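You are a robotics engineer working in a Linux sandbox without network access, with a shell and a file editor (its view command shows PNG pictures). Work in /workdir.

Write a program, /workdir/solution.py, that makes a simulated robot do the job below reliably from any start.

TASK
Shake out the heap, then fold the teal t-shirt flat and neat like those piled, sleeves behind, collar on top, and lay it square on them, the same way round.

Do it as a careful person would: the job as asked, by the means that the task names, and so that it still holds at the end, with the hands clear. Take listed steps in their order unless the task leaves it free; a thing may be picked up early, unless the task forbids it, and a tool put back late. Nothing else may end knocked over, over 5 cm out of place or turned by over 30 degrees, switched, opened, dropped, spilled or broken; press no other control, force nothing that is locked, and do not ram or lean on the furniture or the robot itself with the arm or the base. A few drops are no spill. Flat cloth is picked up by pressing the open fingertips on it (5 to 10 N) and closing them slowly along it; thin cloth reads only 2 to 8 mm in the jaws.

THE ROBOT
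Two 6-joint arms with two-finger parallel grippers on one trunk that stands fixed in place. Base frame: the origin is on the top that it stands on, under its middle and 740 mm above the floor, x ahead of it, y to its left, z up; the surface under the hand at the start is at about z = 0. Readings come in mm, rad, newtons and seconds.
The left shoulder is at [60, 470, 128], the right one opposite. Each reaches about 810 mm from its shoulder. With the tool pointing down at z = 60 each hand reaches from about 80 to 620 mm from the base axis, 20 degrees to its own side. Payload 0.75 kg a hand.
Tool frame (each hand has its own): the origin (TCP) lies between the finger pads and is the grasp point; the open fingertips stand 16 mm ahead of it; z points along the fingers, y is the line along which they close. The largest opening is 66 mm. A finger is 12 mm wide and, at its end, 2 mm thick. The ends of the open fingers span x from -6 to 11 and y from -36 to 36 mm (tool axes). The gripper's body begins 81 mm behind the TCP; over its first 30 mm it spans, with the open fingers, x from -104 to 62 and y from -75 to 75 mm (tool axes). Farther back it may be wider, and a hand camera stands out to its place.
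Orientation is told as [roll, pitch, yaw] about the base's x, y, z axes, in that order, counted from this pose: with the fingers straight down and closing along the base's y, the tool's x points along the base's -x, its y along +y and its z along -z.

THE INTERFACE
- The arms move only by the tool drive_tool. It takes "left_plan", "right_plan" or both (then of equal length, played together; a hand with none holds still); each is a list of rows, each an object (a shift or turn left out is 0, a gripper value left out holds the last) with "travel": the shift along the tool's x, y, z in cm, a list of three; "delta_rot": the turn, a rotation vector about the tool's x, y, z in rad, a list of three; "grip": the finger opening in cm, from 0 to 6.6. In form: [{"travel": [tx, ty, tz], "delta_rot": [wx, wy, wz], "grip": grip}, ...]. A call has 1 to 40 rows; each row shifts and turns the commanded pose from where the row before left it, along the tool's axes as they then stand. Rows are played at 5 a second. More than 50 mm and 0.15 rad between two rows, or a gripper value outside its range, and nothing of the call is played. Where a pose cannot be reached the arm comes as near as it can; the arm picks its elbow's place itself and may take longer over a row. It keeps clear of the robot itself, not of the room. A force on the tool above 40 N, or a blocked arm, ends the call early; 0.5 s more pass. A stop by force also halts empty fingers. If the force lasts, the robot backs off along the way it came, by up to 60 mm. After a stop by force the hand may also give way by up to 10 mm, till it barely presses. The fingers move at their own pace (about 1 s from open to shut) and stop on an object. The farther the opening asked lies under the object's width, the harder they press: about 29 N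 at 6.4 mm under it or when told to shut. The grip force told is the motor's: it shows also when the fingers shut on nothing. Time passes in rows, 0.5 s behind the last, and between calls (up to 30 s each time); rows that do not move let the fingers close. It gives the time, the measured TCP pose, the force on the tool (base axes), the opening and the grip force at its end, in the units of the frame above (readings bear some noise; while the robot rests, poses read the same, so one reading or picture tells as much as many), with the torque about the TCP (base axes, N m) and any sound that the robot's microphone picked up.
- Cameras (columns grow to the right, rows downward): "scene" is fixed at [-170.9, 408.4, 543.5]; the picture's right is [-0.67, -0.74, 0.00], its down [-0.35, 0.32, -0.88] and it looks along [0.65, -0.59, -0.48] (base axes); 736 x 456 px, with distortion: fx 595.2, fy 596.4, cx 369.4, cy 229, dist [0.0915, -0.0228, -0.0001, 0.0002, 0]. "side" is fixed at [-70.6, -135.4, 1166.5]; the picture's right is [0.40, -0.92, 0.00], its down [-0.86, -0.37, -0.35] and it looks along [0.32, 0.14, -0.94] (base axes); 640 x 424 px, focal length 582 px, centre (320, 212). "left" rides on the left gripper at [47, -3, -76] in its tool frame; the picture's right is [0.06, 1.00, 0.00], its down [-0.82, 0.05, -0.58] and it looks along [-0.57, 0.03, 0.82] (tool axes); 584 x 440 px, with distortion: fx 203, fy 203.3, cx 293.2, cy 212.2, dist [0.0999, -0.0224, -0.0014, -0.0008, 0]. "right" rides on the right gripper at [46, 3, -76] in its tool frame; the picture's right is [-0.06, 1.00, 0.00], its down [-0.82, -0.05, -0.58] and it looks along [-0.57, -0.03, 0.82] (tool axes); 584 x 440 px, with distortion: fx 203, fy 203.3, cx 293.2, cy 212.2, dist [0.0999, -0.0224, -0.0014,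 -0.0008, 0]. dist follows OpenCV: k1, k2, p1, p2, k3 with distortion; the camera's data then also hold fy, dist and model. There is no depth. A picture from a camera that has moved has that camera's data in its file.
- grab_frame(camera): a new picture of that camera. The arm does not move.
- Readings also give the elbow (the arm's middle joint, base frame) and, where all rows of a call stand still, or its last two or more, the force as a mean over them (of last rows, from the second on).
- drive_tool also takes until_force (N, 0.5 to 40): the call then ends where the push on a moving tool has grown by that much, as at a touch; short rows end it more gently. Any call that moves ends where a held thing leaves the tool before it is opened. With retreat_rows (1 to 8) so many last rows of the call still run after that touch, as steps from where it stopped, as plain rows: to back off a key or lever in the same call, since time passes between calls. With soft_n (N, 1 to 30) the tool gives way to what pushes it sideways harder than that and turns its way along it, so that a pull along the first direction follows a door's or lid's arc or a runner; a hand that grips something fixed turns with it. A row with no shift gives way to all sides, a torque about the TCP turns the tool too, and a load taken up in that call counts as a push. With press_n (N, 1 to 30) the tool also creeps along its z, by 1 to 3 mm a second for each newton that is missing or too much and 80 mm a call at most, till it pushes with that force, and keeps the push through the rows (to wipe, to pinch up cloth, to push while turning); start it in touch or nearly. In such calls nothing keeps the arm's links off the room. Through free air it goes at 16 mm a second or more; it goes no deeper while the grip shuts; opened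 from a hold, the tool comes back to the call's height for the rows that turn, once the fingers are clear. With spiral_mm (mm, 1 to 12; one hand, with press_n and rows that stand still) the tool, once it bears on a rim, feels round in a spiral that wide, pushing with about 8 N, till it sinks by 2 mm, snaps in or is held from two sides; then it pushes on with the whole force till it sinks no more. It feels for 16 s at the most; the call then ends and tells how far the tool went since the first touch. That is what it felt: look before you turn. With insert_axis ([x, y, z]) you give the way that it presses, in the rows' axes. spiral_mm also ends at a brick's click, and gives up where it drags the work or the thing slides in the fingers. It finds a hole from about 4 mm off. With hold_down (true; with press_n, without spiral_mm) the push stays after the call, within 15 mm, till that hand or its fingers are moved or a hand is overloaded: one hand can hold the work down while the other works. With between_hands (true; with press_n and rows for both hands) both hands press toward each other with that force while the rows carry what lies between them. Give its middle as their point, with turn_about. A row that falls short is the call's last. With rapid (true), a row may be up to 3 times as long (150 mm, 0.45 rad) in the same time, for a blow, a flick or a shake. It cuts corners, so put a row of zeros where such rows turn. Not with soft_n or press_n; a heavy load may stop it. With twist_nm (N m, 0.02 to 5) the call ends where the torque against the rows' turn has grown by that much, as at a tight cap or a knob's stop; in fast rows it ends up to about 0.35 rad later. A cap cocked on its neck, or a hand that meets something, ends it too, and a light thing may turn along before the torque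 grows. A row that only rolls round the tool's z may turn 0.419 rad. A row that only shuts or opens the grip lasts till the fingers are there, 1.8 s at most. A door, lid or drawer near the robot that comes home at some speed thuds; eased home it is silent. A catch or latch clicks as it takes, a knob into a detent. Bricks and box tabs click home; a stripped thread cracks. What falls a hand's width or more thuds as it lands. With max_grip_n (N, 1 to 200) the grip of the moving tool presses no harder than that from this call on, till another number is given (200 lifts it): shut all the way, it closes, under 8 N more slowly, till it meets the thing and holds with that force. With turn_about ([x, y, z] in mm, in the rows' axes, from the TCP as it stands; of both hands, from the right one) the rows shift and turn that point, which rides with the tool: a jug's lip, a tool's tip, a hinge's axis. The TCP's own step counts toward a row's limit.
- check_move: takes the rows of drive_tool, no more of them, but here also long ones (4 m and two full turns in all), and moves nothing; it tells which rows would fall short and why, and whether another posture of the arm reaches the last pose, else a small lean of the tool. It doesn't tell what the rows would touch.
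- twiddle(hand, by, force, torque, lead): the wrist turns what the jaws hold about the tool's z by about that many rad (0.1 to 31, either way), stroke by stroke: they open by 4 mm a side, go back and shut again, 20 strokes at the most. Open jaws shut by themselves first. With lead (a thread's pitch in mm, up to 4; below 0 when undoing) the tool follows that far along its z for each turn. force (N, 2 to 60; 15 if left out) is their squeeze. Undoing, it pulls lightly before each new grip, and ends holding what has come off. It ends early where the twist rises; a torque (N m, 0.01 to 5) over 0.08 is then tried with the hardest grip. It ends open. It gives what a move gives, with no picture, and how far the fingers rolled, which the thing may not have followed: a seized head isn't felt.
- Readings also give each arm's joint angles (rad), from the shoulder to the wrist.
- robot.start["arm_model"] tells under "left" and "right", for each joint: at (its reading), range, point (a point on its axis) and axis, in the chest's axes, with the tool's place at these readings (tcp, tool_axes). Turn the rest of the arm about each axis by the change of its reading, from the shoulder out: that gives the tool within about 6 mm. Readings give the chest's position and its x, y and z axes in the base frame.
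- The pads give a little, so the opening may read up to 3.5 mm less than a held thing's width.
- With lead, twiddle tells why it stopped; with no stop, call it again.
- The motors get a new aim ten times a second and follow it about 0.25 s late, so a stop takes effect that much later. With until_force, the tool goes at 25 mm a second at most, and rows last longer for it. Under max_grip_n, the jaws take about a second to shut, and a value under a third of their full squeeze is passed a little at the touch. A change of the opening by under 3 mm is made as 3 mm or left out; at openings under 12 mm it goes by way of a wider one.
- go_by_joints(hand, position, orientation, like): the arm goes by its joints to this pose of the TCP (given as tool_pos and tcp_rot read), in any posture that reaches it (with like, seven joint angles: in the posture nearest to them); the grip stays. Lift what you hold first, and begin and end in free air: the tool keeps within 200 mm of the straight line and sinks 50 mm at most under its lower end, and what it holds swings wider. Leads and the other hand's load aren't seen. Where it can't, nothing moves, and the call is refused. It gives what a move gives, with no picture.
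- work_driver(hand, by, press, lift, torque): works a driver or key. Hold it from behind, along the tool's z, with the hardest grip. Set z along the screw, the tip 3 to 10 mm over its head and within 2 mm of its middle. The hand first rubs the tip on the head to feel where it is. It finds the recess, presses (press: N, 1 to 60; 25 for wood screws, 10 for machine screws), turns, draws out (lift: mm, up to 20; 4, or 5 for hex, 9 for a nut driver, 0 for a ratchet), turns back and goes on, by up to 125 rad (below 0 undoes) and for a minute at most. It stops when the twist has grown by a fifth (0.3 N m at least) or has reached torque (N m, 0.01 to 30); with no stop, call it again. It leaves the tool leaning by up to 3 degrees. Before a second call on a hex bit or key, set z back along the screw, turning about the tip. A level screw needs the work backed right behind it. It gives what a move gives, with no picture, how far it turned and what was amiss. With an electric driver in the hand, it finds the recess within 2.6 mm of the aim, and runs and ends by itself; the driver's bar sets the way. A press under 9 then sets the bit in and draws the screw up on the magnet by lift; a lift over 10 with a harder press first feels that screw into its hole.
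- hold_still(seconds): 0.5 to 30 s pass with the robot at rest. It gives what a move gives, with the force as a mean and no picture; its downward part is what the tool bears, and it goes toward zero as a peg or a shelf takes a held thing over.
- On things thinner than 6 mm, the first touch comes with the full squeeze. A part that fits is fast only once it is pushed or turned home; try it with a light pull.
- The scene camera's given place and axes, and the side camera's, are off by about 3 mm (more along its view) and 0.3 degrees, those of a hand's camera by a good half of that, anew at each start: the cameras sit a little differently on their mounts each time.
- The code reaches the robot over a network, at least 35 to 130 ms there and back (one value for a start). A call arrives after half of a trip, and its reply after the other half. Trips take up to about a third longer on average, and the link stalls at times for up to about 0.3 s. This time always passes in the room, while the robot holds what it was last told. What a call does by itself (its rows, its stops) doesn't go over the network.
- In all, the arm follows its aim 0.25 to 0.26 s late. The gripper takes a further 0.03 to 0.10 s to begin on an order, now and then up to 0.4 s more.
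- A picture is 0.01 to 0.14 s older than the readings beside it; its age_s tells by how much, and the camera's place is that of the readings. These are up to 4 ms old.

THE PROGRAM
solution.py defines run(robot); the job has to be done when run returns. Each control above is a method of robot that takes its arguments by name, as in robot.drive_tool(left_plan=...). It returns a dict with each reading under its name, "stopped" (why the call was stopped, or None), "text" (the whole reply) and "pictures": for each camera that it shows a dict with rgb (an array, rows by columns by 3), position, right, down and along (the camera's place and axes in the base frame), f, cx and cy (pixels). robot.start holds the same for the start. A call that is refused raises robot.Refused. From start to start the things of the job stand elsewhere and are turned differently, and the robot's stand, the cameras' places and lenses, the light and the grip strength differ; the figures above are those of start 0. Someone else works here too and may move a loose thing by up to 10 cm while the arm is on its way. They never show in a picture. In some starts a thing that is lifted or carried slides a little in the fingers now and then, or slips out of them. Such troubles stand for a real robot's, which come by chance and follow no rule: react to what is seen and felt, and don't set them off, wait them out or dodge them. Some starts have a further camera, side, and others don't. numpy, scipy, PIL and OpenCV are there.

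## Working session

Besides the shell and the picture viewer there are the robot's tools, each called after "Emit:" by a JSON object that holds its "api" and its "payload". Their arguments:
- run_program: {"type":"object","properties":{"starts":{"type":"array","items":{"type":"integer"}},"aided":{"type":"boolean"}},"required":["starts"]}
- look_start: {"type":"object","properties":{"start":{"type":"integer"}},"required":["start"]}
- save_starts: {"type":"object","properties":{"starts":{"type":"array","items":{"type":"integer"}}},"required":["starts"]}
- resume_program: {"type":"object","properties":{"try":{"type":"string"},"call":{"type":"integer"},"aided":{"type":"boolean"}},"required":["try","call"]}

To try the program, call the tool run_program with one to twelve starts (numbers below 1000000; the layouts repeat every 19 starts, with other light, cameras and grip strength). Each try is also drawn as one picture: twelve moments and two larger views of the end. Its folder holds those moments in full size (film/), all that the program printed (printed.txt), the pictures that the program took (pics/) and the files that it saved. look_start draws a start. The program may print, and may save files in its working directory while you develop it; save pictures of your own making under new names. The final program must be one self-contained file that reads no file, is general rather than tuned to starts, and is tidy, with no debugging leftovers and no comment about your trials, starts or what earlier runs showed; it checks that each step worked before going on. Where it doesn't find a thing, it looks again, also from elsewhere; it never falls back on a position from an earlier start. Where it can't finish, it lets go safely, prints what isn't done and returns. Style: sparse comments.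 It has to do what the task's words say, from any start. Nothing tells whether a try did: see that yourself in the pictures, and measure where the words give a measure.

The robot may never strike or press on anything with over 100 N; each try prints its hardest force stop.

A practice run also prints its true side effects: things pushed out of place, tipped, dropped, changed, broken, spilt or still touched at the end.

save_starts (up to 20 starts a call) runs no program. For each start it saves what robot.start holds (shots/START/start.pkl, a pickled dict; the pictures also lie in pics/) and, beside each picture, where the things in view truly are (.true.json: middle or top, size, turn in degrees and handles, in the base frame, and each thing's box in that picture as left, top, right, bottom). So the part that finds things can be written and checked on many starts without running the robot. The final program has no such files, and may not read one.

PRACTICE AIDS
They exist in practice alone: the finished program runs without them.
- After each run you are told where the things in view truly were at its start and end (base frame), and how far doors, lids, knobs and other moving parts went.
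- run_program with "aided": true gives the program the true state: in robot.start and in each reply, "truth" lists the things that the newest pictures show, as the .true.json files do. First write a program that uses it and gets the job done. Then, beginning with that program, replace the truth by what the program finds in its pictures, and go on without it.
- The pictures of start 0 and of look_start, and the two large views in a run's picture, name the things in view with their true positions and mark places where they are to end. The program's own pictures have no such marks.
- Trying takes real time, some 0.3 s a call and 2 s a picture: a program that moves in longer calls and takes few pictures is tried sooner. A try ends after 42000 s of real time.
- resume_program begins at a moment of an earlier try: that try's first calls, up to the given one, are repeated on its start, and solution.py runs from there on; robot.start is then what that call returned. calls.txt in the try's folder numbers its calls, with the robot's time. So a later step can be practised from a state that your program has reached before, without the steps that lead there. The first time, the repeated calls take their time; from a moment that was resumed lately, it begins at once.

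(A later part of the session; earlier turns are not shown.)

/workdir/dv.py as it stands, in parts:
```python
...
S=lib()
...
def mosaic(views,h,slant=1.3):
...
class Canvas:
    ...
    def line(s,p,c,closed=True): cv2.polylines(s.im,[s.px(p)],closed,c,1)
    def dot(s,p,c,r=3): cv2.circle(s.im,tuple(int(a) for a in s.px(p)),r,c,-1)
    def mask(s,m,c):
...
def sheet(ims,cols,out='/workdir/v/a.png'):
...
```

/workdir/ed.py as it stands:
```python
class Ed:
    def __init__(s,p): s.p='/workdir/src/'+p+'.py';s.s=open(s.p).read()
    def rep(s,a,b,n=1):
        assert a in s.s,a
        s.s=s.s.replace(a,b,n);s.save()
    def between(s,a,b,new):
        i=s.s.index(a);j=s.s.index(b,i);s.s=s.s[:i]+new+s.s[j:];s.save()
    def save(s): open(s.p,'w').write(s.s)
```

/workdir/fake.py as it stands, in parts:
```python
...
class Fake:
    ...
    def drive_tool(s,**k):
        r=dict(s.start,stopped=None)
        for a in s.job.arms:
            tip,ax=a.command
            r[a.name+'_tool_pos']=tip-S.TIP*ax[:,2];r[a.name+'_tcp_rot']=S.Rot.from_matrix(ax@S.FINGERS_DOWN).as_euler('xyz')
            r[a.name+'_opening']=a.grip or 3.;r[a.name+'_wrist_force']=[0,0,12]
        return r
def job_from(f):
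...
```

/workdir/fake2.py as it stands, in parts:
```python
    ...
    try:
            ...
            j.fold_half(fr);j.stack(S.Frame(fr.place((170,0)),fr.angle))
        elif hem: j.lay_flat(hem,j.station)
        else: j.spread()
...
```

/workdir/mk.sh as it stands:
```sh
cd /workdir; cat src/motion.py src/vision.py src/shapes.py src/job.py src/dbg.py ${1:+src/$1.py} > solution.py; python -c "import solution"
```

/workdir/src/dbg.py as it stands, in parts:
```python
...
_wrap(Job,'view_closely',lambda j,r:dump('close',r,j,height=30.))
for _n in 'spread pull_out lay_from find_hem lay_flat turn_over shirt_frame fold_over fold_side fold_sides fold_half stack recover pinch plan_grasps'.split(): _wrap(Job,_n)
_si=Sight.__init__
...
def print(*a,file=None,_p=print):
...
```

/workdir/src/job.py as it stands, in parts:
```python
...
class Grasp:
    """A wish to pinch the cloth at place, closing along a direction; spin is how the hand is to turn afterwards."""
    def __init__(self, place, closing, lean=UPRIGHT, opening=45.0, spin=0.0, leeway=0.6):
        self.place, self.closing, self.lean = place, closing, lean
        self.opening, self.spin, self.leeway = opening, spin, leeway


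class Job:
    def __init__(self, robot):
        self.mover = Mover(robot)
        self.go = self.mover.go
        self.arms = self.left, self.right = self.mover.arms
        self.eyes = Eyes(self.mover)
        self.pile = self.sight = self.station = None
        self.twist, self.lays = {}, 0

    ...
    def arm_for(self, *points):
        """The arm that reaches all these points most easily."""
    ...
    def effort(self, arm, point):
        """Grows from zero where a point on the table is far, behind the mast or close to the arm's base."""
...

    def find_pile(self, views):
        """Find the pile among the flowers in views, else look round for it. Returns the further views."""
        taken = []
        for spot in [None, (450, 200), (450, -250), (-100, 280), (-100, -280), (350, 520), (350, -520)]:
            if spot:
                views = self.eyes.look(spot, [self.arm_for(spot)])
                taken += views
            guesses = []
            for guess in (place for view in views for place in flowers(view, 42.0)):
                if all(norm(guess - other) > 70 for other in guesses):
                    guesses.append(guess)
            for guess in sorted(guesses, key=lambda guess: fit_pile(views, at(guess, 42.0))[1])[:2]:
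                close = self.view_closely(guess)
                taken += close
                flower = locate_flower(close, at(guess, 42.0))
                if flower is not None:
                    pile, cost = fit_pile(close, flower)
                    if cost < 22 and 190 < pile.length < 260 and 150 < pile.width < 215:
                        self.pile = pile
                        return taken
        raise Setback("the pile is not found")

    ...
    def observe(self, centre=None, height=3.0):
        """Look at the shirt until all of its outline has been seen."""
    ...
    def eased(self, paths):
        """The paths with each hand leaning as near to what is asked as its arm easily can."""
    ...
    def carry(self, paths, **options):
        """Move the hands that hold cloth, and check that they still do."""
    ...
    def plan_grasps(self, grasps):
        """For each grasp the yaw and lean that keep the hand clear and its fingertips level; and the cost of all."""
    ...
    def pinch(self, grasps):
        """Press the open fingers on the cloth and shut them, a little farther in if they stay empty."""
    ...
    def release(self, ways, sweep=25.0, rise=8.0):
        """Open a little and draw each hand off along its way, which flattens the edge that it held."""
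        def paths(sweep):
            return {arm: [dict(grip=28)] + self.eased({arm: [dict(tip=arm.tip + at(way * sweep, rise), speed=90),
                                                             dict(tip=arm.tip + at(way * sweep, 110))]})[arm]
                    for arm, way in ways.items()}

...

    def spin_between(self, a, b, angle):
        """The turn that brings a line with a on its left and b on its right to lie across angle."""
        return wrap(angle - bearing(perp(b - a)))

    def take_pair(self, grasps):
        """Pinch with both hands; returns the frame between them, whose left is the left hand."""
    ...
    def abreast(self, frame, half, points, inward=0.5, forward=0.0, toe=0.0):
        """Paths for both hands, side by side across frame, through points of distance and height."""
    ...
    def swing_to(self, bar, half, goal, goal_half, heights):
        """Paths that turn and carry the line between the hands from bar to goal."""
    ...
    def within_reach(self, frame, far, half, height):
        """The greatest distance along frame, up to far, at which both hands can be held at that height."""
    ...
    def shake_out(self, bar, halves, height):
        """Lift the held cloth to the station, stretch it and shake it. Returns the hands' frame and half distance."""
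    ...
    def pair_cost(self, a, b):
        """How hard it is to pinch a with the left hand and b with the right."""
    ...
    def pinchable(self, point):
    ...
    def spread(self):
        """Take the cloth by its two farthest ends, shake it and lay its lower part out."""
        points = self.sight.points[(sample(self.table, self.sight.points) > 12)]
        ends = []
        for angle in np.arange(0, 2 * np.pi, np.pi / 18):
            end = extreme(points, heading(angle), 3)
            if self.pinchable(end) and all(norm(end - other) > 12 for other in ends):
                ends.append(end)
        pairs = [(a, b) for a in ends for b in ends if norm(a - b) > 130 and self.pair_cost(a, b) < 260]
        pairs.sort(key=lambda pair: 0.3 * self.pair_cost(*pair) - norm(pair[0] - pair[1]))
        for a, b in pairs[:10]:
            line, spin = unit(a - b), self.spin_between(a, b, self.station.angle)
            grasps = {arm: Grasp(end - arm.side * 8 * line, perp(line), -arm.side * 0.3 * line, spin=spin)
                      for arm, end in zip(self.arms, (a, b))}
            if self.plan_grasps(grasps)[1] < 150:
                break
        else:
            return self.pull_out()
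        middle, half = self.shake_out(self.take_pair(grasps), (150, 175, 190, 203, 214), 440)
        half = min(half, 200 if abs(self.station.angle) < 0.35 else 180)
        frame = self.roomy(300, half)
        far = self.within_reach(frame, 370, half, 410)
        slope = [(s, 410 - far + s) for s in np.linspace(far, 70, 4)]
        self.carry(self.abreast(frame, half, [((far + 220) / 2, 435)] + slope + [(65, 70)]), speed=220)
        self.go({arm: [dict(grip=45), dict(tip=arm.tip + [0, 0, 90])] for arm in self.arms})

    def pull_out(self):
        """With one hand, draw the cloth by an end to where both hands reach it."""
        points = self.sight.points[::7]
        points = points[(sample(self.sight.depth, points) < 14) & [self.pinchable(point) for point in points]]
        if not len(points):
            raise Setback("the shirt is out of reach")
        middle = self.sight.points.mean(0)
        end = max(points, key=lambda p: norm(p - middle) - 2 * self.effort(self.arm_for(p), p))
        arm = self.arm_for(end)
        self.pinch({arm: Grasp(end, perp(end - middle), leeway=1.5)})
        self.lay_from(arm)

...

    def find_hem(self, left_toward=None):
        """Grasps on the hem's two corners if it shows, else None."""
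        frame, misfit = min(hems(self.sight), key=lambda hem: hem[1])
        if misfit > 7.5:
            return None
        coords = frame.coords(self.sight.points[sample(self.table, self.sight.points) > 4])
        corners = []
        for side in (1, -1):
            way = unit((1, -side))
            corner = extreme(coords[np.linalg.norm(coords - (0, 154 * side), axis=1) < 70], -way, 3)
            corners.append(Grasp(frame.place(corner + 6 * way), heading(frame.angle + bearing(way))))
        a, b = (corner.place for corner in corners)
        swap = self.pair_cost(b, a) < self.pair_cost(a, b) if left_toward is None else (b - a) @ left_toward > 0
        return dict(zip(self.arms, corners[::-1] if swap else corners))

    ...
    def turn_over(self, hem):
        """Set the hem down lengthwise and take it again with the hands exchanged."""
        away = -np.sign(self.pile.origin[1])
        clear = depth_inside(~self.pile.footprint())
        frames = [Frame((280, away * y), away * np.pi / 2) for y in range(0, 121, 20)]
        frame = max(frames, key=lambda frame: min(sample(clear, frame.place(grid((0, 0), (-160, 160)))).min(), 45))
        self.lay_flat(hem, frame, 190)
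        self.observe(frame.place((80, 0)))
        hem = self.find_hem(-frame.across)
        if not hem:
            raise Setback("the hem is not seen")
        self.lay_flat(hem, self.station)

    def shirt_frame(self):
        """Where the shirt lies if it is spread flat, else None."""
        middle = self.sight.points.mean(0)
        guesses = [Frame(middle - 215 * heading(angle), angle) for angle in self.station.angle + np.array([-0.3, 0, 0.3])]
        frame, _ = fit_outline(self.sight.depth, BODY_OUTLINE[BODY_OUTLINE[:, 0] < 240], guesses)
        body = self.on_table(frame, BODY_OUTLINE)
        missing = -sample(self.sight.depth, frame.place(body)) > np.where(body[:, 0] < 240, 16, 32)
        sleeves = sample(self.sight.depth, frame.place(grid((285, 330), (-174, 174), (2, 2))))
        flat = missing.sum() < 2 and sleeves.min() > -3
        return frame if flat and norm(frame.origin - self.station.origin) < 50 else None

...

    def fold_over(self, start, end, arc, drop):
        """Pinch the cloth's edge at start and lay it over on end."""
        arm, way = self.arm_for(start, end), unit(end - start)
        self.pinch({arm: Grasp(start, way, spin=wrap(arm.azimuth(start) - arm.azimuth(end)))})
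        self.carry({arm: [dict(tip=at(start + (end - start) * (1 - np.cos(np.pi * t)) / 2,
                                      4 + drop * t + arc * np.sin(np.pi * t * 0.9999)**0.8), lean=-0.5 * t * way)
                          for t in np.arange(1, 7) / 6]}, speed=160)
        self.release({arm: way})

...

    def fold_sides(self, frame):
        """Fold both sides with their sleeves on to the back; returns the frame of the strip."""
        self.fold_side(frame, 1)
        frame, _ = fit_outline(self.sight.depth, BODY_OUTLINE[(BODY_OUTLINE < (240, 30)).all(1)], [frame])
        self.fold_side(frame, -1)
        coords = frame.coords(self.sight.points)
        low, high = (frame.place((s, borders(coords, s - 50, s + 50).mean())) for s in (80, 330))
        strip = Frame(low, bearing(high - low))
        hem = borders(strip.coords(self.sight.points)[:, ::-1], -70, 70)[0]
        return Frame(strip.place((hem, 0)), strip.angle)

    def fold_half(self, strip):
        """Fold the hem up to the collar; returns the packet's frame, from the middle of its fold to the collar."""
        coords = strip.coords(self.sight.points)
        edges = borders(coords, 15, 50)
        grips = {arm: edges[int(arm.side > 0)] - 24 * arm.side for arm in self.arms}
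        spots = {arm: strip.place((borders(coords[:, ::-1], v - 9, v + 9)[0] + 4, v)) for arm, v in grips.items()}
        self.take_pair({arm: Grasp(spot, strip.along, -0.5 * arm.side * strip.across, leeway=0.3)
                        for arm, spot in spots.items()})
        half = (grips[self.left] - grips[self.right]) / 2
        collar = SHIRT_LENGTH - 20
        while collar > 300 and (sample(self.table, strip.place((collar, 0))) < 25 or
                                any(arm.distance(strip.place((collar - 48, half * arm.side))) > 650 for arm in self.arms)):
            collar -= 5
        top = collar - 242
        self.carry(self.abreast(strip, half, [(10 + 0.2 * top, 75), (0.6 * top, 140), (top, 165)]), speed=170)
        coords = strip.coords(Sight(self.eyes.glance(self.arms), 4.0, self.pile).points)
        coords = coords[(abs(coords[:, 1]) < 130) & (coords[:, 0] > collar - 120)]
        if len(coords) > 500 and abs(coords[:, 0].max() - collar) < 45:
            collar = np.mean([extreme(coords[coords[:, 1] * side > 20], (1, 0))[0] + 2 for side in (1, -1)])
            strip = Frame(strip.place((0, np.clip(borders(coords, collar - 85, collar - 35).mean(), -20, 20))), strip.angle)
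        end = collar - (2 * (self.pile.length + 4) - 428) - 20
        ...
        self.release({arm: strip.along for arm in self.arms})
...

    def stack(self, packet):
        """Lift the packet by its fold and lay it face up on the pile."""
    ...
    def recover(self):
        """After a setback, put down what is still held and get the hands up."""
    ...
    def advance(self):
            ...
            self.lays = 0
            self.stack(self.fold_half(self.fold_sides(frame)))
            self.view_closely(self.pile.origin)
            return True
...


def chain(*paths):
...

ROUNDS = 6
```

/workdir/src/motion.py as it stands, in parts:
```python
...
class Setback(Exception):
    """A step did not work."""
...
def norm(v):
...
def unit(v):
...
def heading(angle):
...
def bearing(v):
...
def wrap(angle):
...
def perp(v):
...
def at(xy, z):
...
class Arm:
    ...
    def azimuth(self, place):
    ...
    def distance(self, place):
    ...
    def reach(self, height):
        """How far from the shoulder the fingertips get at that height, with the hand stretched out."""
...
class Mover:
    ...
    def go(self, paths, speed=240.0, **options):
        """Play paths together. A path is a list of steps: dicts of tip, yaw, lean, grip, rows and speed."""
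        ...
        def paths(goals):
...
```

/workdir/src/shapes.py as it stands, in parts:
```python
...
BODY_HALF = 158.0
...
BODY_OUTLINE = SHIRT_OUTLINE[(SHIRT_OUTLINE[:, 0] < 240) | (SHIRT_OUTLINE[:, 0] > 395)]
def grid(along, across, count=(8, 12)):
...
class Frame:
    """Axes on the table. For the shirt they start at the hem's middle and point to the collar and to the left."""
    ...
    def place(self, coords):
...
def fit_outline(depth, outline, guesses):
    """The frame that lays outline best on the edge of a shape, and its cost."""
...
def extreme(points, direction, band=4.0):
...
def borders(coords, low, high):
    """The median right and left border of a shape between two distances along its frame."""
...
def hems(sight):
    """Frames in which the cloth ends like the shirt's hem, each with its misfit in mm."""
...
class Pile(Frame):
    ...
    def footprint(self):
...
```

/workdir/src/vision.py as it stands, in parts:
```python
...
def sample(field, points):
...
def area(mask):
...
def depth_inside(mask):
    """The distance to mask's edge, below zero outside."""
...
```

```bash
cd /workdir; python - <<'EOF'
from ed import Ed
e=Ed('job')
e.rep("        self.opening, self.spin, self.leeway = opening, spin, leeway\n","        self.opening, self.spin, self.leeway = opening, spin, leeway\n        self.inset = 0.0\n")
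e.rep("self.twist, self.lays = {}, 0","self.twist, self.lays, self.released = {}, 0, []")
e.between('''        def paths(sweep):''','''    def spin_between''','''        paths = {}
        for arm, way in ways.items():
            shift = way * next((d for d in np.arange(sweep, 0, -5) if norm(arm.tip[:2] + d * way) > 76), 0.0)
            paths[arm] = [dict(tip=arm.tip + at(shift, rise), speed=90), dict(tip=arm.tip + at(shift, 110))]
        try:
            self.go({arm: [dict(grip=28)] + path for arm, path in self.eased(paths).items()})
        except NoWay:
            self.go({arm: [dict(grip=28), dict(tip=arm.tip + [0, 0, 110])] for arm in ways})

''')
e.between('''        pairs = [(a, b) for a in ends''','''        for a, b in pairs[:10]''','''        opened = area(self.sight.cloth) > 45000

        def merit(pair):
            # Cloth that lies open is best taken by the ends of one edge, and not where it was just let go.
            a, b = pair
            share = np.mean((points - a) @ perp(b - a) > 0)
            again = sum(norm(end - place) < 70 for end in pair for place in self.released) > 1
            return norm(a - b) - 0.3 * self.pair_cost(a, b) - opened * 400 * min(share, 1 - share) - 300 * again

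        pairs = [(a, b) for a in ends for b in ends if norm(a - b) > 130 and self.pair_cost(a, b) < 260]
        pairs.sort(key=merit, reverse=True)
''')
e.between('''        slope = [(s, 410''','''    def pull_out''','''        self.carry(self.abreast(frame, half, [((far + 220) / 2, 435), (far, 405)]), speed=130)
        self.go({arm: [dict(rows=5)] for arm in self.arms})
        self.carry(self.abreast(frame, half, [(far - 120, 320), (65, 100), (65, 70)]), speed=220)
        self.released = [arm.tip[:2] for arm in self.arms]
        self.go({arm: [dict(grip=45), dict(tip=arm.tip + [0, 0, 90])] for arm in self.arms})

''')
e.between('''    def find_hem(self''','''    def shirt_frame''','''    def find_hem(self):
        """Grasps on the hem's two corners if it shows, else None."""
        frame, misfit = min(hems(self.sight), key=lambda hem: hem[1])
        if misfit > 7.5:
            return None
        a, b = self.hem_corners(frame)
        swap = self.pair_cost(b.place, a.place) < self.pair_cost(a.place, b.place)
        return dict(zip(self.arms, (b, a) if swap else (a, b)))

    def hem_corners(self, frame):
        """Grasps on the left and the right corner of the hem in frame, set in where a corner is hemmed in."""
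        coords = frame.coords(self.sight.points[sample(self.table, self.sight.points) > 4])
        clear = depth_inside(~self.pile.footprint())
        grasps = []
        for side in (1, -1):
            way = unit((1, -side))
            close = coords[np.linalg.norm(coords - (0, 154 * side), axis=1) < 70]
            if not len(close):
                raise Setback("a corner of the hem is not seen")
            corner = extreme(close, -way, 3) + 6 * way
            insets = [d * heading(-side * angle) for d in range(0, 50, 8) for angle in (1.5, 0.8, 0.1)]
            inset = next((inset for inset in insets for spot in [frame.place(corner + inset)]
                          if sample(clear, spot) > 24 and self.pinchable(spot)), insets[0])
            grasps.append(Grasp(frame.place(corner + inset), heading(frame.angle + bearing(way)), leeway=0.8))
            grasps[-1].inset = abs(inset[1])
        return grasps

    def hang(self, hem, angle):
        """Take the hem's corners and shake the shirt, ready to be laid across angle."""
        for grasp in hem.values():
            grasp.spin = self.spin_between(hem[self.left].place, hem[self.right].place, (self.station.angle + angle) / 2)
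        return self.shake_out(self.take_pair(hem), (146 - sum(grasp.inset for grasp in hem.values()) / 2,), 485)

    def lay_flat(self, hem):
        """Lay the shirt out at the station, from the collar to the hem."""
        frame = self.station
        middle, half = self.hang(hem, frame.angle)
        far = self.within_reach(frame, 424, half, 450)
        self.carry(chain(self.swing_to(middle, half, Frame(frame.place((far, 0)), frame.angle), half, (485, 450)),
                         self.abreast(frame, half, [(min(far, 400), 380), (min(far, 330), 290)]),
                         self.abreast(frame, half, [(184, 150)], 0.45, 0.3, 0.2),
                         self.abreast(frame, half, [(72, 60), (30, 24), (20, 15)], 0.42, 0.42, 0.7)), speed=220)
        self.release({arm: unit(arm.side * frame.across - frame.along) for arm in self.arms}, 22, 18)

    def turn_over(self, hem):
        """Set the hem down lengthwise and take it again with the hands exchanged."""
        room = np.minimum(depth_inside(~self.pile.footprint()), self.table)

        def cost(option):
            frame, way = option
            total = 0.5 * np.maximum(20 - sample(room, frame.place(grid((0, 260 * way), (-160, 160)))), 0).mean()
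            for arm in self.arms:
                first, last, again = frame.place([(200 * way, 146 * arm.side), (0, 146 * arm.side), (0, -146 * arm.side)])
                total += (max(arm.distance(first) - arm.reach(450) + 15, 0) + 2 * max(45 - sample(room, last), 0)
                          + max(arm.distance(last) - 680, 0) + 0.5 * self.effort(arm, again))
            return total

        frame, way = min(((Frame((x, y), angle), way) for x in (255, 270, 285, 300) for y in range(-160, 161, 20)
                          for angle in (np.pi / 2, -np.pi / 2) for way in (1, -1)), key=cost)
        middle, half = self.hang(hem, frame.angle)
        self.carry(chain(self.swing_to(middle, half, Frame(frame.place((200 * way, 0)), frame.angle), half, (485, 450)),
                         self.abreast(frame, half, [(way * s, z) for s, z in ((200, 260), (110, 110), (45, 35), (18, 15))], 0.2)),
                   speed=200)
        self.release({arm: -way * frame.along for arm in self.arms}, 22, 18)
        self.observe(frame.place((80 * way, 0)))
        corners = self.hem_corners(Frame(frame.origin, bearing(way * frame.along)))
        self.lay_flat(dict(zip(self.arms, corners[::-way])))

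''')
e.rep("sleeves = sample(self.sight.depth, frame.place(grid((285, 330), (-174, 174), (2, 2))))",
      "sleeves = sample(self.sight.depth, frame.place([(s, side * v) for s, v in ((280, 174), (320, 178), (360, 160)) for side in (1, -1)]))")
e.between('''    def fold_over(self''','''    def fold_sides''','''    def fold_over(self, start, end, arc, drop, sweep):
        """Pinch the cloth's edge at start and lay it over on end."""
        arm, way = self.arm_for(start, end), unit(end - start)
        self.pinch({arm: Grasp(start, way, spin=wrap(arm.azimuth(start) - arm.azimuth(end)), leeway=1.2)})
        self.carry({arm: [dict(tip=at(start + (end - start) * (1 - np.cos(np.pi * t)) / 2,
                                      4 + drop * t + arc * np.sin(np.pi * t * 0.9999)**0.8), lean=-0.5 * t * way)
                          for t in np.arange(1, 7) / 6]}, speed=160)
        self.release({arm: sweep})

    def fold_side(self, frame, side):
        """Fold a side on to the back: first by its sleeve, then by whatever still sticks out."""
        half = self.pile.width / 2
        for _ in range(6):
            coords = frame.coords(self.sight.points) * (1, side)
            sleeve, out = borders(coords, 306, 324)[1], coords[coords[:, 1] > half + 24]
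            if len(out) < 15:
                return
            if sleeve > half + 55:
                start = np.array([315, sleeve - 8])
                while start[1] > 150 and not self.pinchable(frame.place(start * (1, side))):
                    start[1] -= 4
                end, arc = np.array([315, 2 * half + 22 - start[1]]), 95
            elif out[:, 0].min() < 110:
                start = extreme(out, (-0.6, 1)) + (5, -7)
                end = np.array([10, 2 * half - 138])
                arc = 0.4 * (start[1] - end[1])
            else:
                start = extreme(out, (0, 1)) - (0, 6)
                end = np.array([start[0], min(2 * half + 10 - start[1], start[1] - 50)])
                arc = 0.4 * (start[1] - end[1])
            try:
                self.fold_over(frame.place(start * (1, side)), frame.place(end * (1, side)), arc, 13, -side * frame.across)
            except Setback as setback:
                print(setback)
                self.recover()
            self.observe(frame.place((220, 0)), 5.0)
        raise Setback("a side is not folded")

''')
e.rep('''        frame, _ = fit_outline(self.sight.depth, BODY_OUTLINE[(BODY_OUTLINE < (240, 30)).all(1)], [frame])
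''','''        right, left = borders(frame.coords(self.sight.points), 60, 230)
        frame = Frame(frame.place((0, (right + BODY_HALF + left - self.pile.width / 2) / 2)), frame.angle)
''')
e.rep("        half = (grips[self.left] - grips[self.right]) / 2\n","        half = min((grips[self.left] - grips[self.right]) / 2, 68)\n")
e.rep('''            self.stack(self.fold_half(self.fold_sides(frame)))
''','''            packet = self.fold_half(self.fold_sides(frame))
            self.find_pile(self.sight.views, self.pile.flower)
            self.stack(packet)
''')
e.rep("self.lay_flat(hem, self.station)","self.lay_flat(hem)")
e.rep('''    def find_pile(self, views):
        """Find the pile among the flowers in views, else look round for it. Returns the further views."""''','''    def find_pile(self, views, known=None):
        """Find the pile where it is known or among the flowers in views, else look round. Returns the further views."""''')
e.rep('''            guesses = []
''','''            guesses = [] if known is None or spot else [known]
''')
e.rep("ROUNDS = 6","ROUNDS = 8")
e=Ed('dbg')
e.rep("'spread pull_out","'find_pile hem_corners spread pull_out")
EOF
sed -i "s/j.lay_flat(hem,j.station)/j.lay_flat(hem)/; s/95,14)/95,14,-side*fr.across)/; s/40,12)/40,12,-side*fr.across)/; s/r=dict(s.start,stopped=None)/r=dict(s.start,stopped=None,text='')/" fake.py fake2.py; ./mk.sh; python fake2.py '018_start*/0[3456]_look'
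```

```text
start0/03_look spread ok 0.7s
start0/04_look hem ok 0.7s
start0/05_look hem ok 0.7s
start0/06_look hem ok 0.7s
start1/03_look spread ok 0.8s
start1/04_look hem ok 0.8s
start1/05_look flat ok 2.8s
start1/06_look hem ok 0.7s
start10/03_look spread ok 0.7s
start10/04_look hem ok 0.6s
start10/05_look hem ok 0.7s
start10/06_look hem ok 0.6s
start11/03_look spread ok 0.7s
start11/04_look hem ok 0.6s
start11/05_look hem ok 0.7s
start11/06_look hem ok 0.6s
start13/03_look spread ok 0.7s
start13/04_look hem ok 0.7s
start13/05_look flat ok 5.9s
start13/06_look hem ok 1.2s
start14/03_look spread ok 0.7s
start14/04_look hem ok 1.1s
start14/05_look hem ok 0.6s
start14/06_look hem ok 0.6s
start15/03_look spread ok 0.7s
start15/04_look hem ok 0.9s
start15/05_look turn ok 1.9s
start15/06_look hem ok 0.7s
start3/03_look spread ok 0.7s
start3/04_look hem no room for a hand ['<module>:16', 'lay_flat:1240', 'hang:1235', 'take_pair:1088']
start3/05_look hem no room for a hand ['<module>:16', 'lay_flat:1240', 'hang:1235', 'take_pair:1088']
start3/06_look hem no room for a hand ['<module>:16', 'lay_flat:1240', 'hang:1235', 'take_pair:1088']
start4/03_look spread ok 0.7s
start4/04_look hem ok 0.9s
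start4/05_look turn ok 1.4s
start4/06_look spread ok 0.8s
start5/03_look spread ok 0.7s
start5/04_look hem ok 0.5s
start5/05_look hem ok 0.6s
start5/06_look flat ok 2.4s
start6/03_look spread ok 0.6s
start6/04_look spread ok 1.0s
start6/05_look spread ok 0.9s
start6/06_look spread ok 0.9s
start9/03_look spread ok 0.7s
start9/04_look hem ok 0.8s
start9/05_look turn ok 1.2s
start9/06_look hem ok 0.6s
```

```bash
cd /workdir; cat > t3.py <<'EOF'
from fake import *
np.set_printoptions(precision=1,suppress=True)
j=job_from('runs/018_start3/04_look.pkl');hem=j.find_hem()
for a,g in hem.items():
    print(a.name,g.place,g.inset,S.sample(S.depth_inside(~j.pile.footprint()),g.place),j.plan_grasps({a:g}),a.distance(g.place))
c=Canvas(mosaic(j.sight.views,3.),(-150,650,-480,480),1.5);c.line(j.pile.corners()[[0,2,6,4]],(255,0,0))
for g in hem.values(): c.dot(g.place,(255,255,0))
c.mask(j.sight.cloth,(255,0,255));sheet([c.im],1)
EOF
python t3.py
```

```text
left [408.3 -75.1] 0.0 32.39944092173856 ({<S.Arm object at 0x7f31201eb620>: {'yaw': np.float64(-1.0042537321615739), 'lean': array([0., 0.]), 'grip': 45.0}}, np.float64(265.93612407952793)) 646.8320344319451
right [ 198.8 -286.9] 0.0 289.6364985067015 ({<S.Arm object at 0x7f3139068b90>: {'yaw': np.float64(0.033209261299990134), 'lean': array([0., 0.]), 'grip': 45.0}}, np.float64(5.334308808766149)) 229.79501993333392
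```

View /workdir/v/a.png

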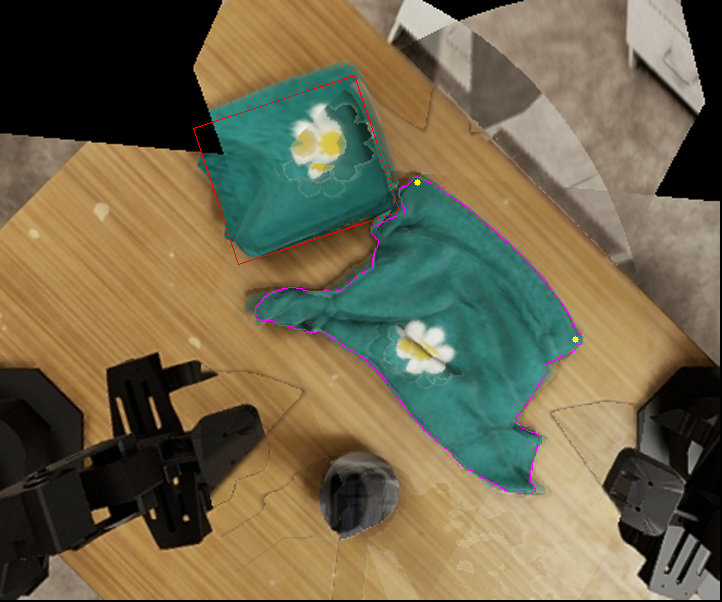

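```bash
cd /workdir; python - <<'EOF'
from ed import Ed
e=Ed('job')
e.rep("        self.inset = 0.0\n","")
e.between('''    def hem_corners''','''    def lay_flat''','''    def hem_corners(self, frame):
        """Grasps on the left and the right corner of the hem in frame."""
        coords = frame.coords(self.sight.points[sample(self.table, self.sight.points) > 4])
        grasps = []
        for side in (1, -1):
            way = unit((1, -side))
            close = coords[np.linalg.norm(coords - (0, 154 * side), axis=1) < 70]
            if not len(close):
                raise Setback("a corner of the hem is not seen")
            grasps.append(Grasp(frame.place(extreme(close, -way, 3) + 6 * way), frame.place(way) - frame.origin, leeway=0.8))
        return grasps

    def hang(self, hem, angle):
        """Take the hem as near to its corners as there is room, and shake the shirt, ready to be laid across angle."""
        a, b = (hem[arm].place for arm in self.arms)
        half = 146.0
        for arm, grasp in hem.items():
            grasp.spin = self.spin_between(a, b, (self.station.angle + angle) / 2)
            for _ in range(6):
                if self.plan_grasps({arm: grasp})[1] < 100:
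                    break
                grasp.place, half = grasp.place + 10 * arm.side * unit(b - a), half - 5
        return self.shake_out(self.take_pair(hem), (half,), 485)

''')
EOF
./mk.sh; python fake2.py '018_start3/04_look' '018_start4/05_look'
```

```text
start3/04_look hem ok 0.9s
start4/05_look turn ok 1.4s
```

Emit:
{"api": "run_program", "payload": {"starts": [0,1,2,3,4,5,7,10,12,13,15,16]}}

```text
start 0: the program ran to its end; ended at 369 s after 241 calls; force stops 0; side effects: none; picture: runs/021_start0/film.png
truly, at the start (base frame, mm): teal t-shirt middle [247.0, 31.0, 32.0], its own corners (two of the hem, then the upper outer ends) [[301.0, -27.0, 1.0], [249.0, 23.0, 1.0], [292.0, 132.0, 1.0], [223.0, -60.0, 1.0]], the middle of its top edge [212.0, 110.0, 5.0], 21% lying open; folded teal t-shirt middle [506.0, 256.0, 31.0], turned 69.0 degrees; folded teal t-shirt middle [508.0, 253.0, 10.0], turned 67.0 degrees
truly, at the end (base frame, mm): teal t-shirt middle [280.0, -47.0, 8.0], its own corners (two of the hem, then the upper outer ends) [[41.0, -91.0, 7.0], [95.0, 110.0, 2.0], [379.0, 87.0, 1.0], [402.0, -174.0, 15.0]], the middle of its top edge [443.0, -93.0, 13.0], 77% lying open; folded teal t-shirt middle [506.0, 256.0, 31.0], turned 69.0 degrees; folded teal t-shirt middle [508.0, 253.0, 10.0], turned 67.0 degrees
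out of reach, approached as far as the arm can: row 1 (row 1: the arm would meet the robot's body

start 1: the program ran to its end; ended at 269 s after 183 calls; force stops 0; side effects: none; picture: runs/021_start1/film.png
truly, at the start (base frame, mm): teal t-shirt middle [254.0, -69.0, 32.0], its own corners (two of the hem, then the upper outer ends) [[315.0, -119.0, 1.0], [256.0, -76.0, 1.0], [284.0, 37.0, 1.0], [242.0, -163.0, 1.0]], the middle of its top edge [207.0, 4.0, 5.0], 20% lying open; folded teal t-shirt middle [520.0, 136.0, 31.0], turned 43.0 degrees; folded teal t-shirt middle [521.0, 134.0, 10.0], turned 41.0 degrees
truly, at the end (base frame, mm): teal t-shirt middle [507.0, 157.0, 55.0], its own corners (two of the hem, then the upper outer ends) [[452.0, 154.0, 64.0], [544.0, 257.0, 48.0], [445.0, 187.0, 53.0], [370.0, 198.0, 3.0]], the middle of its top edge [432.0, 237.0, 22.0], 31% lying open

start 2: the program ran to its end; ended at 391 s after 242 calls; force stops 0; side effects: none; picture: runs/021_start2/film.png
truly, at the start (base frame, mm): teal t-shirt middle [236.0, -39.0, 32.0], its own corners (two of the hem, then the upper outer ends) [[309.0, -70.0, 1.0], [241.0, -46.0, 1.0], [236.0, 71.0, 1.0], [251.0, -133.0, 1.0]], the middle of its top edge [171.0, 18.0, 5.0], 21% lying open; folded teal t-shirt middle [473.0, 191.0, 31.0], turned 47.0 degrees; folded teal t-shirt middle [471.0, 187.0, 10.0], turned 45.0 degrees
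truly, at the end (base frame, mm): teal t-shirt middle [172.0, -38.0, 11.0], its own corners (two of the hem, then the upper outer ends) [[211.0, -246.0, 2.0], [371.0, 4.0, 2.0], [230.0, 100.0, 25.0], [25.0, -219.0, 7.0]], the middle of its top edge [92.0, 24.0, 2.0], 58% lying open; folded teal t-shirt middle [473.0, 191.0, 31.0], turned 47.0 degrees; folded teal t-shirt middle [471.0, 187.0, 10.0], turned 45.0 degrees
out of reach, approached as far as the arm can: row 1 (row 1: the arm would meet the robot's body
an arm would touch the robot

start 3: the program ran to its end; ended at 315 s after 194 calls; force stops 0; side effects: none; picture: runs/021_start3/film.png
truly, at the start (base frame, mm): teal t-shirt middle [241.0, -95.0, 32.0], its own corners (two of the hem, then the upper outer ends) [[298.0, -150.0, 1.0], [243.0, -103.0, 1.0], [279.0, 8.0, 1.0], [222.0, -188.0, 1.0]], the middle of its top edge [200.0, -19.0, 5.0], 21% lying open
truly, at the end (base frame, mm): teal t-shirt middle [210.0, -107.0, 6.0], its own corners (two of the hem, then the upper outer ends) [[124.0, -345.0, 6.0], [-49.0, -148.0, 2.0], [236.0, 57.0, 6.0], [436.0, -198.0, 6.0]], the middle of its top edge [335.0, 31.0, 17.0], 85% lying open; folded teal t-shirt middle [422.0, 93.0, 31.0], turned 16.0 degrees
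an arm would touch the robot
stopped in row 3 (left hand): the held thing left the tool
an arm would touch the robot

start 4: the program ran to its end; ended at 359 s after 229 calls; force stops 0; side effects: none; picture: runs/021_start4/film.png
truly, at the start (base frame, mm): teal t-shirt middle [248.0, -155.0, 32.0], its own corners (two of the hem, then the upper outer ends) [[174.0, -127.0, 1.0], [244.0, -149.0, 1.0], [254.0, -265.0, 1.0], [229.0, -62.0, 1.0]], the middle of its top edge [316.0, -209.0, 5.0], 20% lying open; folded teal t-shirt middle [301.0, -481.0, 31.0], turned -92.0 degrees; folded teal t-shirt middle [299.0, -481.0, 10.0], turned -95.0 degrees
truly, at the end (base frame, mm): teal t-shirt middle [204.0, 22.0, 18.0], its own corners (two of the hem, then the upper outer ends) [[197.0, -217.0, 6.0], [290.0, -60.0, 2.0], [77.0, 128.0, 38.0], [259.0, 96.0, 1.0]], the middle of its top edge [104.0, 140.0, 11.0], 33% lying open; folded teal t-shirt middle [301.0, -481.0, 31.0], turned -92.0 degrees; folded teal t-shirt middle [299.0, -481.0, 10.0], turned -95.0 degrees
a hand has no cloth

start 5: the program ran to its end; ended at 295 s after 196 calls; force stops 0; side effects: none; picture: runs/021_start5/film.png
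truly, at the start (base frame, mm): teal t-shirt middle [288.0, -16.0, 32.0], its own corners (two of the hem, then the upper outer ends) [[359.0, 21.0, 1.0], [296.0, -16.0, 1.0], [203.0, 54.0, 1.0], [369.0, -64.0, 1.0]], the middle of its top edge [202.0, -29.0, 5.0], 21% lying open; folded teal t-shirt middle [273.0, 273.0, 31.0], turned 104.0 degrees; folded teal t-shirt middle [274.0, 264.0, 10.0], turned 102.0 degrees
truly, at the end (base frame, mm): teal t-shirt middle [276.0, 273.0, 58.0], its own corners (two of the hem, then the upper outer ends) [[205.0, 175.0, 56.0], [216.0, 293.0, 43.0], [256.0, 281.0, 75.0], [214.0, 300.0, 60.0]], the middle of its top edge [141.0, 292.0, 43.0], 26% lying open; folded teal t-shirt middle [281.0, 276.0, 31.0], turned 104.0 degrees; folded teal t-shirt middle [282.0, 267.0, 10.0], turned 101.0 degrees

start 7: the program ran to its end; ended at 448 s after 288 calls; force stops 0; side effects: none; picture: runs/021_start7/film.png
truly, at the start (base frame, mm): teal t-shirt middle [239.0, -13.0, 32.0], its own corners (two of the hem, then the upper outer ends) [[305.0, -57.0, 1.0], [242.0, -20.0, 1.0], [258.0, 95.0, 1.0], [237.0, -108.0, 1.0]], the middle of its top edge [185.0, 55.0, 5.0], 21% lying open; folded teal t-shirt middle [485.0, 283.0, 31.0], turned 42.0 degrees; folded teal t-shirt middle [486.0, 281.0, 10.0], turned 40.0 degrees
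truly, at the end (base frame, mm): teal t-shirt middle [274.0, -36.0, 7.0], its own corners (two of the hem, then the upper outer ends) [[36.0, -129.0, 5.0], [73.0, 126.0, 2.0], [371.0, 90.0, 1.0], [382.0, -230.0, 11.0]], the middle of its top edge [472.0, -51.0, 8.0], 86% lying open; folded teal t-shirt middle [485.0, 283.0, 31.0], turned 42.0 degrees; folded teal t-shirt middle [486.0, 281.0, 10.0], turned 40.0 degrees
out of reach, approached as far as the arm can: row 1 (row 1: the arm would meet the robot's body

start 10: the program ran to its end; ended at 307 s after 203 calls; force stops 0; side effects: none; picture: runs/021_start10/film.png
truly, at the start (base frame, mm): teal t-shirt middle [248.0, 14.0, 32.0], its own corners (two of the hem, then the upper outer ends) [[325.0, -2.0, 1.0], [253.0, 8.0, 1.0], [225.0, 122.0, 1.0], [282.0, -74.0, 1.0]], the middle of its top edge [172.0, 57.0, 5.0], 20% lying open; folded teal t-shirt middle [359.0, 337.0, 31.0], turned 98.0 degrees; folded teal t-shirt middle [359.0, 329.0, 10.0], turned 95.0 degrees
truly, at the end (base frame, mm): teal t-shirt middle [352.0, 341.0, 59.0], its own corners (two of the hem, then the upper outer ends) [[238.0, 265.0, 41.0], [248.0, 426.0, 23.0], [352.0, 328.0, 61.0], [337.0, 357.0, 58.0]], the middle of its top edge [258.0, 325.0, 43.0], 27% lying open; folded teal t-shirt middle [359.0, 337.0, 31.0], turned 98.0 degrees; folded teal t-shirt middle [359.0, 329.0, 10.0], turned 95.0 degrees

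start 12: the program ran to its end; ended at 434 s after 285 calls; force stops 0; side effects: none; picture: runs/021_start12/film.png
truly, at the start (base frame, mm): teal t-shirt middle [279.0, -36.0, 32.0], its own corners (two of the hem, then the upper outer ends) [[350.0, 0.0, 1.0], [287.0, -36.0, 1.0], [194.0, 35.0, 1.0], [360.0, -84.0, 1.0]], the middle of its top edge [193.0, -49.0, 5.0], 21% lying open; folded teal t-shirt middle [249.0, 295.0, 31.0], turned 73.0 degrees; folded teal t-shirt middle [251.0, 291.0, 10.0], turned 70.0 degrees
truly, at the end (base frame, mm): teal t-shirt middle [210.0, -19.0, 12.0], its own corners (two of the hem, then the upper outer ends) [[145.0, -172.0, 2.0], [233.0, -130.0, 28.0], [133.0, 164.0, 13.0], [376.0, -124.0, 9.0]], the middle of its top edge [293.0, 117.0, 16.0], 57% lying open; folded teal t-shirt middle [250.0, 300.0, 31.0], turned 70.0 degrees; folded teal t-shirt middle [252.0, 293.0, 10.0], turned 67.0 degrees
stopped in row 4 (left hand): the arm was blocked (arm near the robot's body)
no room for a hand

start 13: the program ran to its end; ended at 325 s after 211 calls; force stops 0; side effects: none; picture: runs/021_start13/film.png
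truly, at the start (base frame, mm): teal t-shirt middle [150.0, -70.0, 32.0], its own corners (two of the hem, then the upper outer ends) [[215.0, -116.0, 1.0], [153.0, -78.0, 1.0], [173.0, 37.0, 1.0], [145.0, -165.0, 1.0]], the middle of its top edge [99.0, -1.0, 5.0], 20% lying open
truly, at the end (base frame, mm): teal t-shirt middle [302.0, 131.0, 51.0], its own corners (two of the hem, then the upper outer ends) [[247.0, 132.0, 43.0], [336.0, 222.0, 47.0], [247.0, 205.0, 49.0], [151.0, 95.0, 1.0]], the middle of its top edge [244.0, 200.0, 35.0], 33% lying open; folded teal t-shirt middle [333.0, 121.0, 31.0], turned 59.0 degrees; folded teal t-shirt middle [328.0, 114.0, 10.0], turned 56.0 degrees

start 15: the program ran to its end; ended at 436 s after 288 calls; force stops 0; side effects: none; picture: runs/021_start15/film.png
truly, at the start (base frame, mm): teal t-shirt middle [223.0, 113.0, 32.0], its own corners (two of the hem, then the upper outer ends) [[263.0, 182.0, 1.0], [230.0, 117.0, 1.0], [114.0, 126.0, 1.0], [318.0, 117.0, 1.0]], the middle of its top edge [158.0, 56.0, 5.0], 21% lying open
truly, at the end (base frame, mm): teal t-shirt middle [-130.0, 268.0, 61.0], its own corners (two of the hem, then the upper outer ends) [[-127.0, 148.0, 43.0], [-247.0, 200.0, 56.0], [-102.0, 212.0, 71.0], [-129.0, 271.0, 54.0]], the middle of its top edge [-176.0, 183.0, 67.0], 25% lying open
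out of reach, approached as far as the arm can: row 3 (row 3: joint 1 at its end (1 is at the shoulder)
the shirt is not seen
the shirt is not seen
the shirt is not seen
the shirt is not seen

start 16: the program ran to its end; ended at 418 s after 264 calls; force stops 0; side effects: none; picture: runs/021_start16/film.png
truly, at the start (base frame, mm): teal t-shirt middle [211.0, -30.0, 32.0], its own corners (two of the hem, then the upper outer ends) [[260.0, -92.0, 1.0], [212.0, -37.0, 1.0], [264.0, 67.0, 1.0], [180.0, -119.0, 1.0]], the middle of its top edge [182.0, 52.0, 5.0], 21% lying open; folded teal t-shirt middle [421.0, 180.0, 31.0], turned 60.0 degrees; folded teal t-shirt middle [416.0, 173.0, 10.0], turned 57.0 degrees
truly, at the end (base frame, mm): teal t-shirt middle [152.0, -78.0, 14.0], its own corners (two of the hem, then the upper outer ends) [[259.0, 178.0, 2.0], [224.0, -122.0, 14.0], [31.0, -248.0, 6.0], [242.0, -124.0, 2.0]], the middle of its top edge [46.0, -171.0, 13.0], 34% lying open; folded teal t-shirt middle [421.0, 180.0, 31.0], turned 60.0 degrees; folded teal t-shirt middle [416.0, 173.0, 10.0], turned 57.0 degrees
out of reach, approached as far as the arm can: row 1 (row 1: the arm would meet the robot's body
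```

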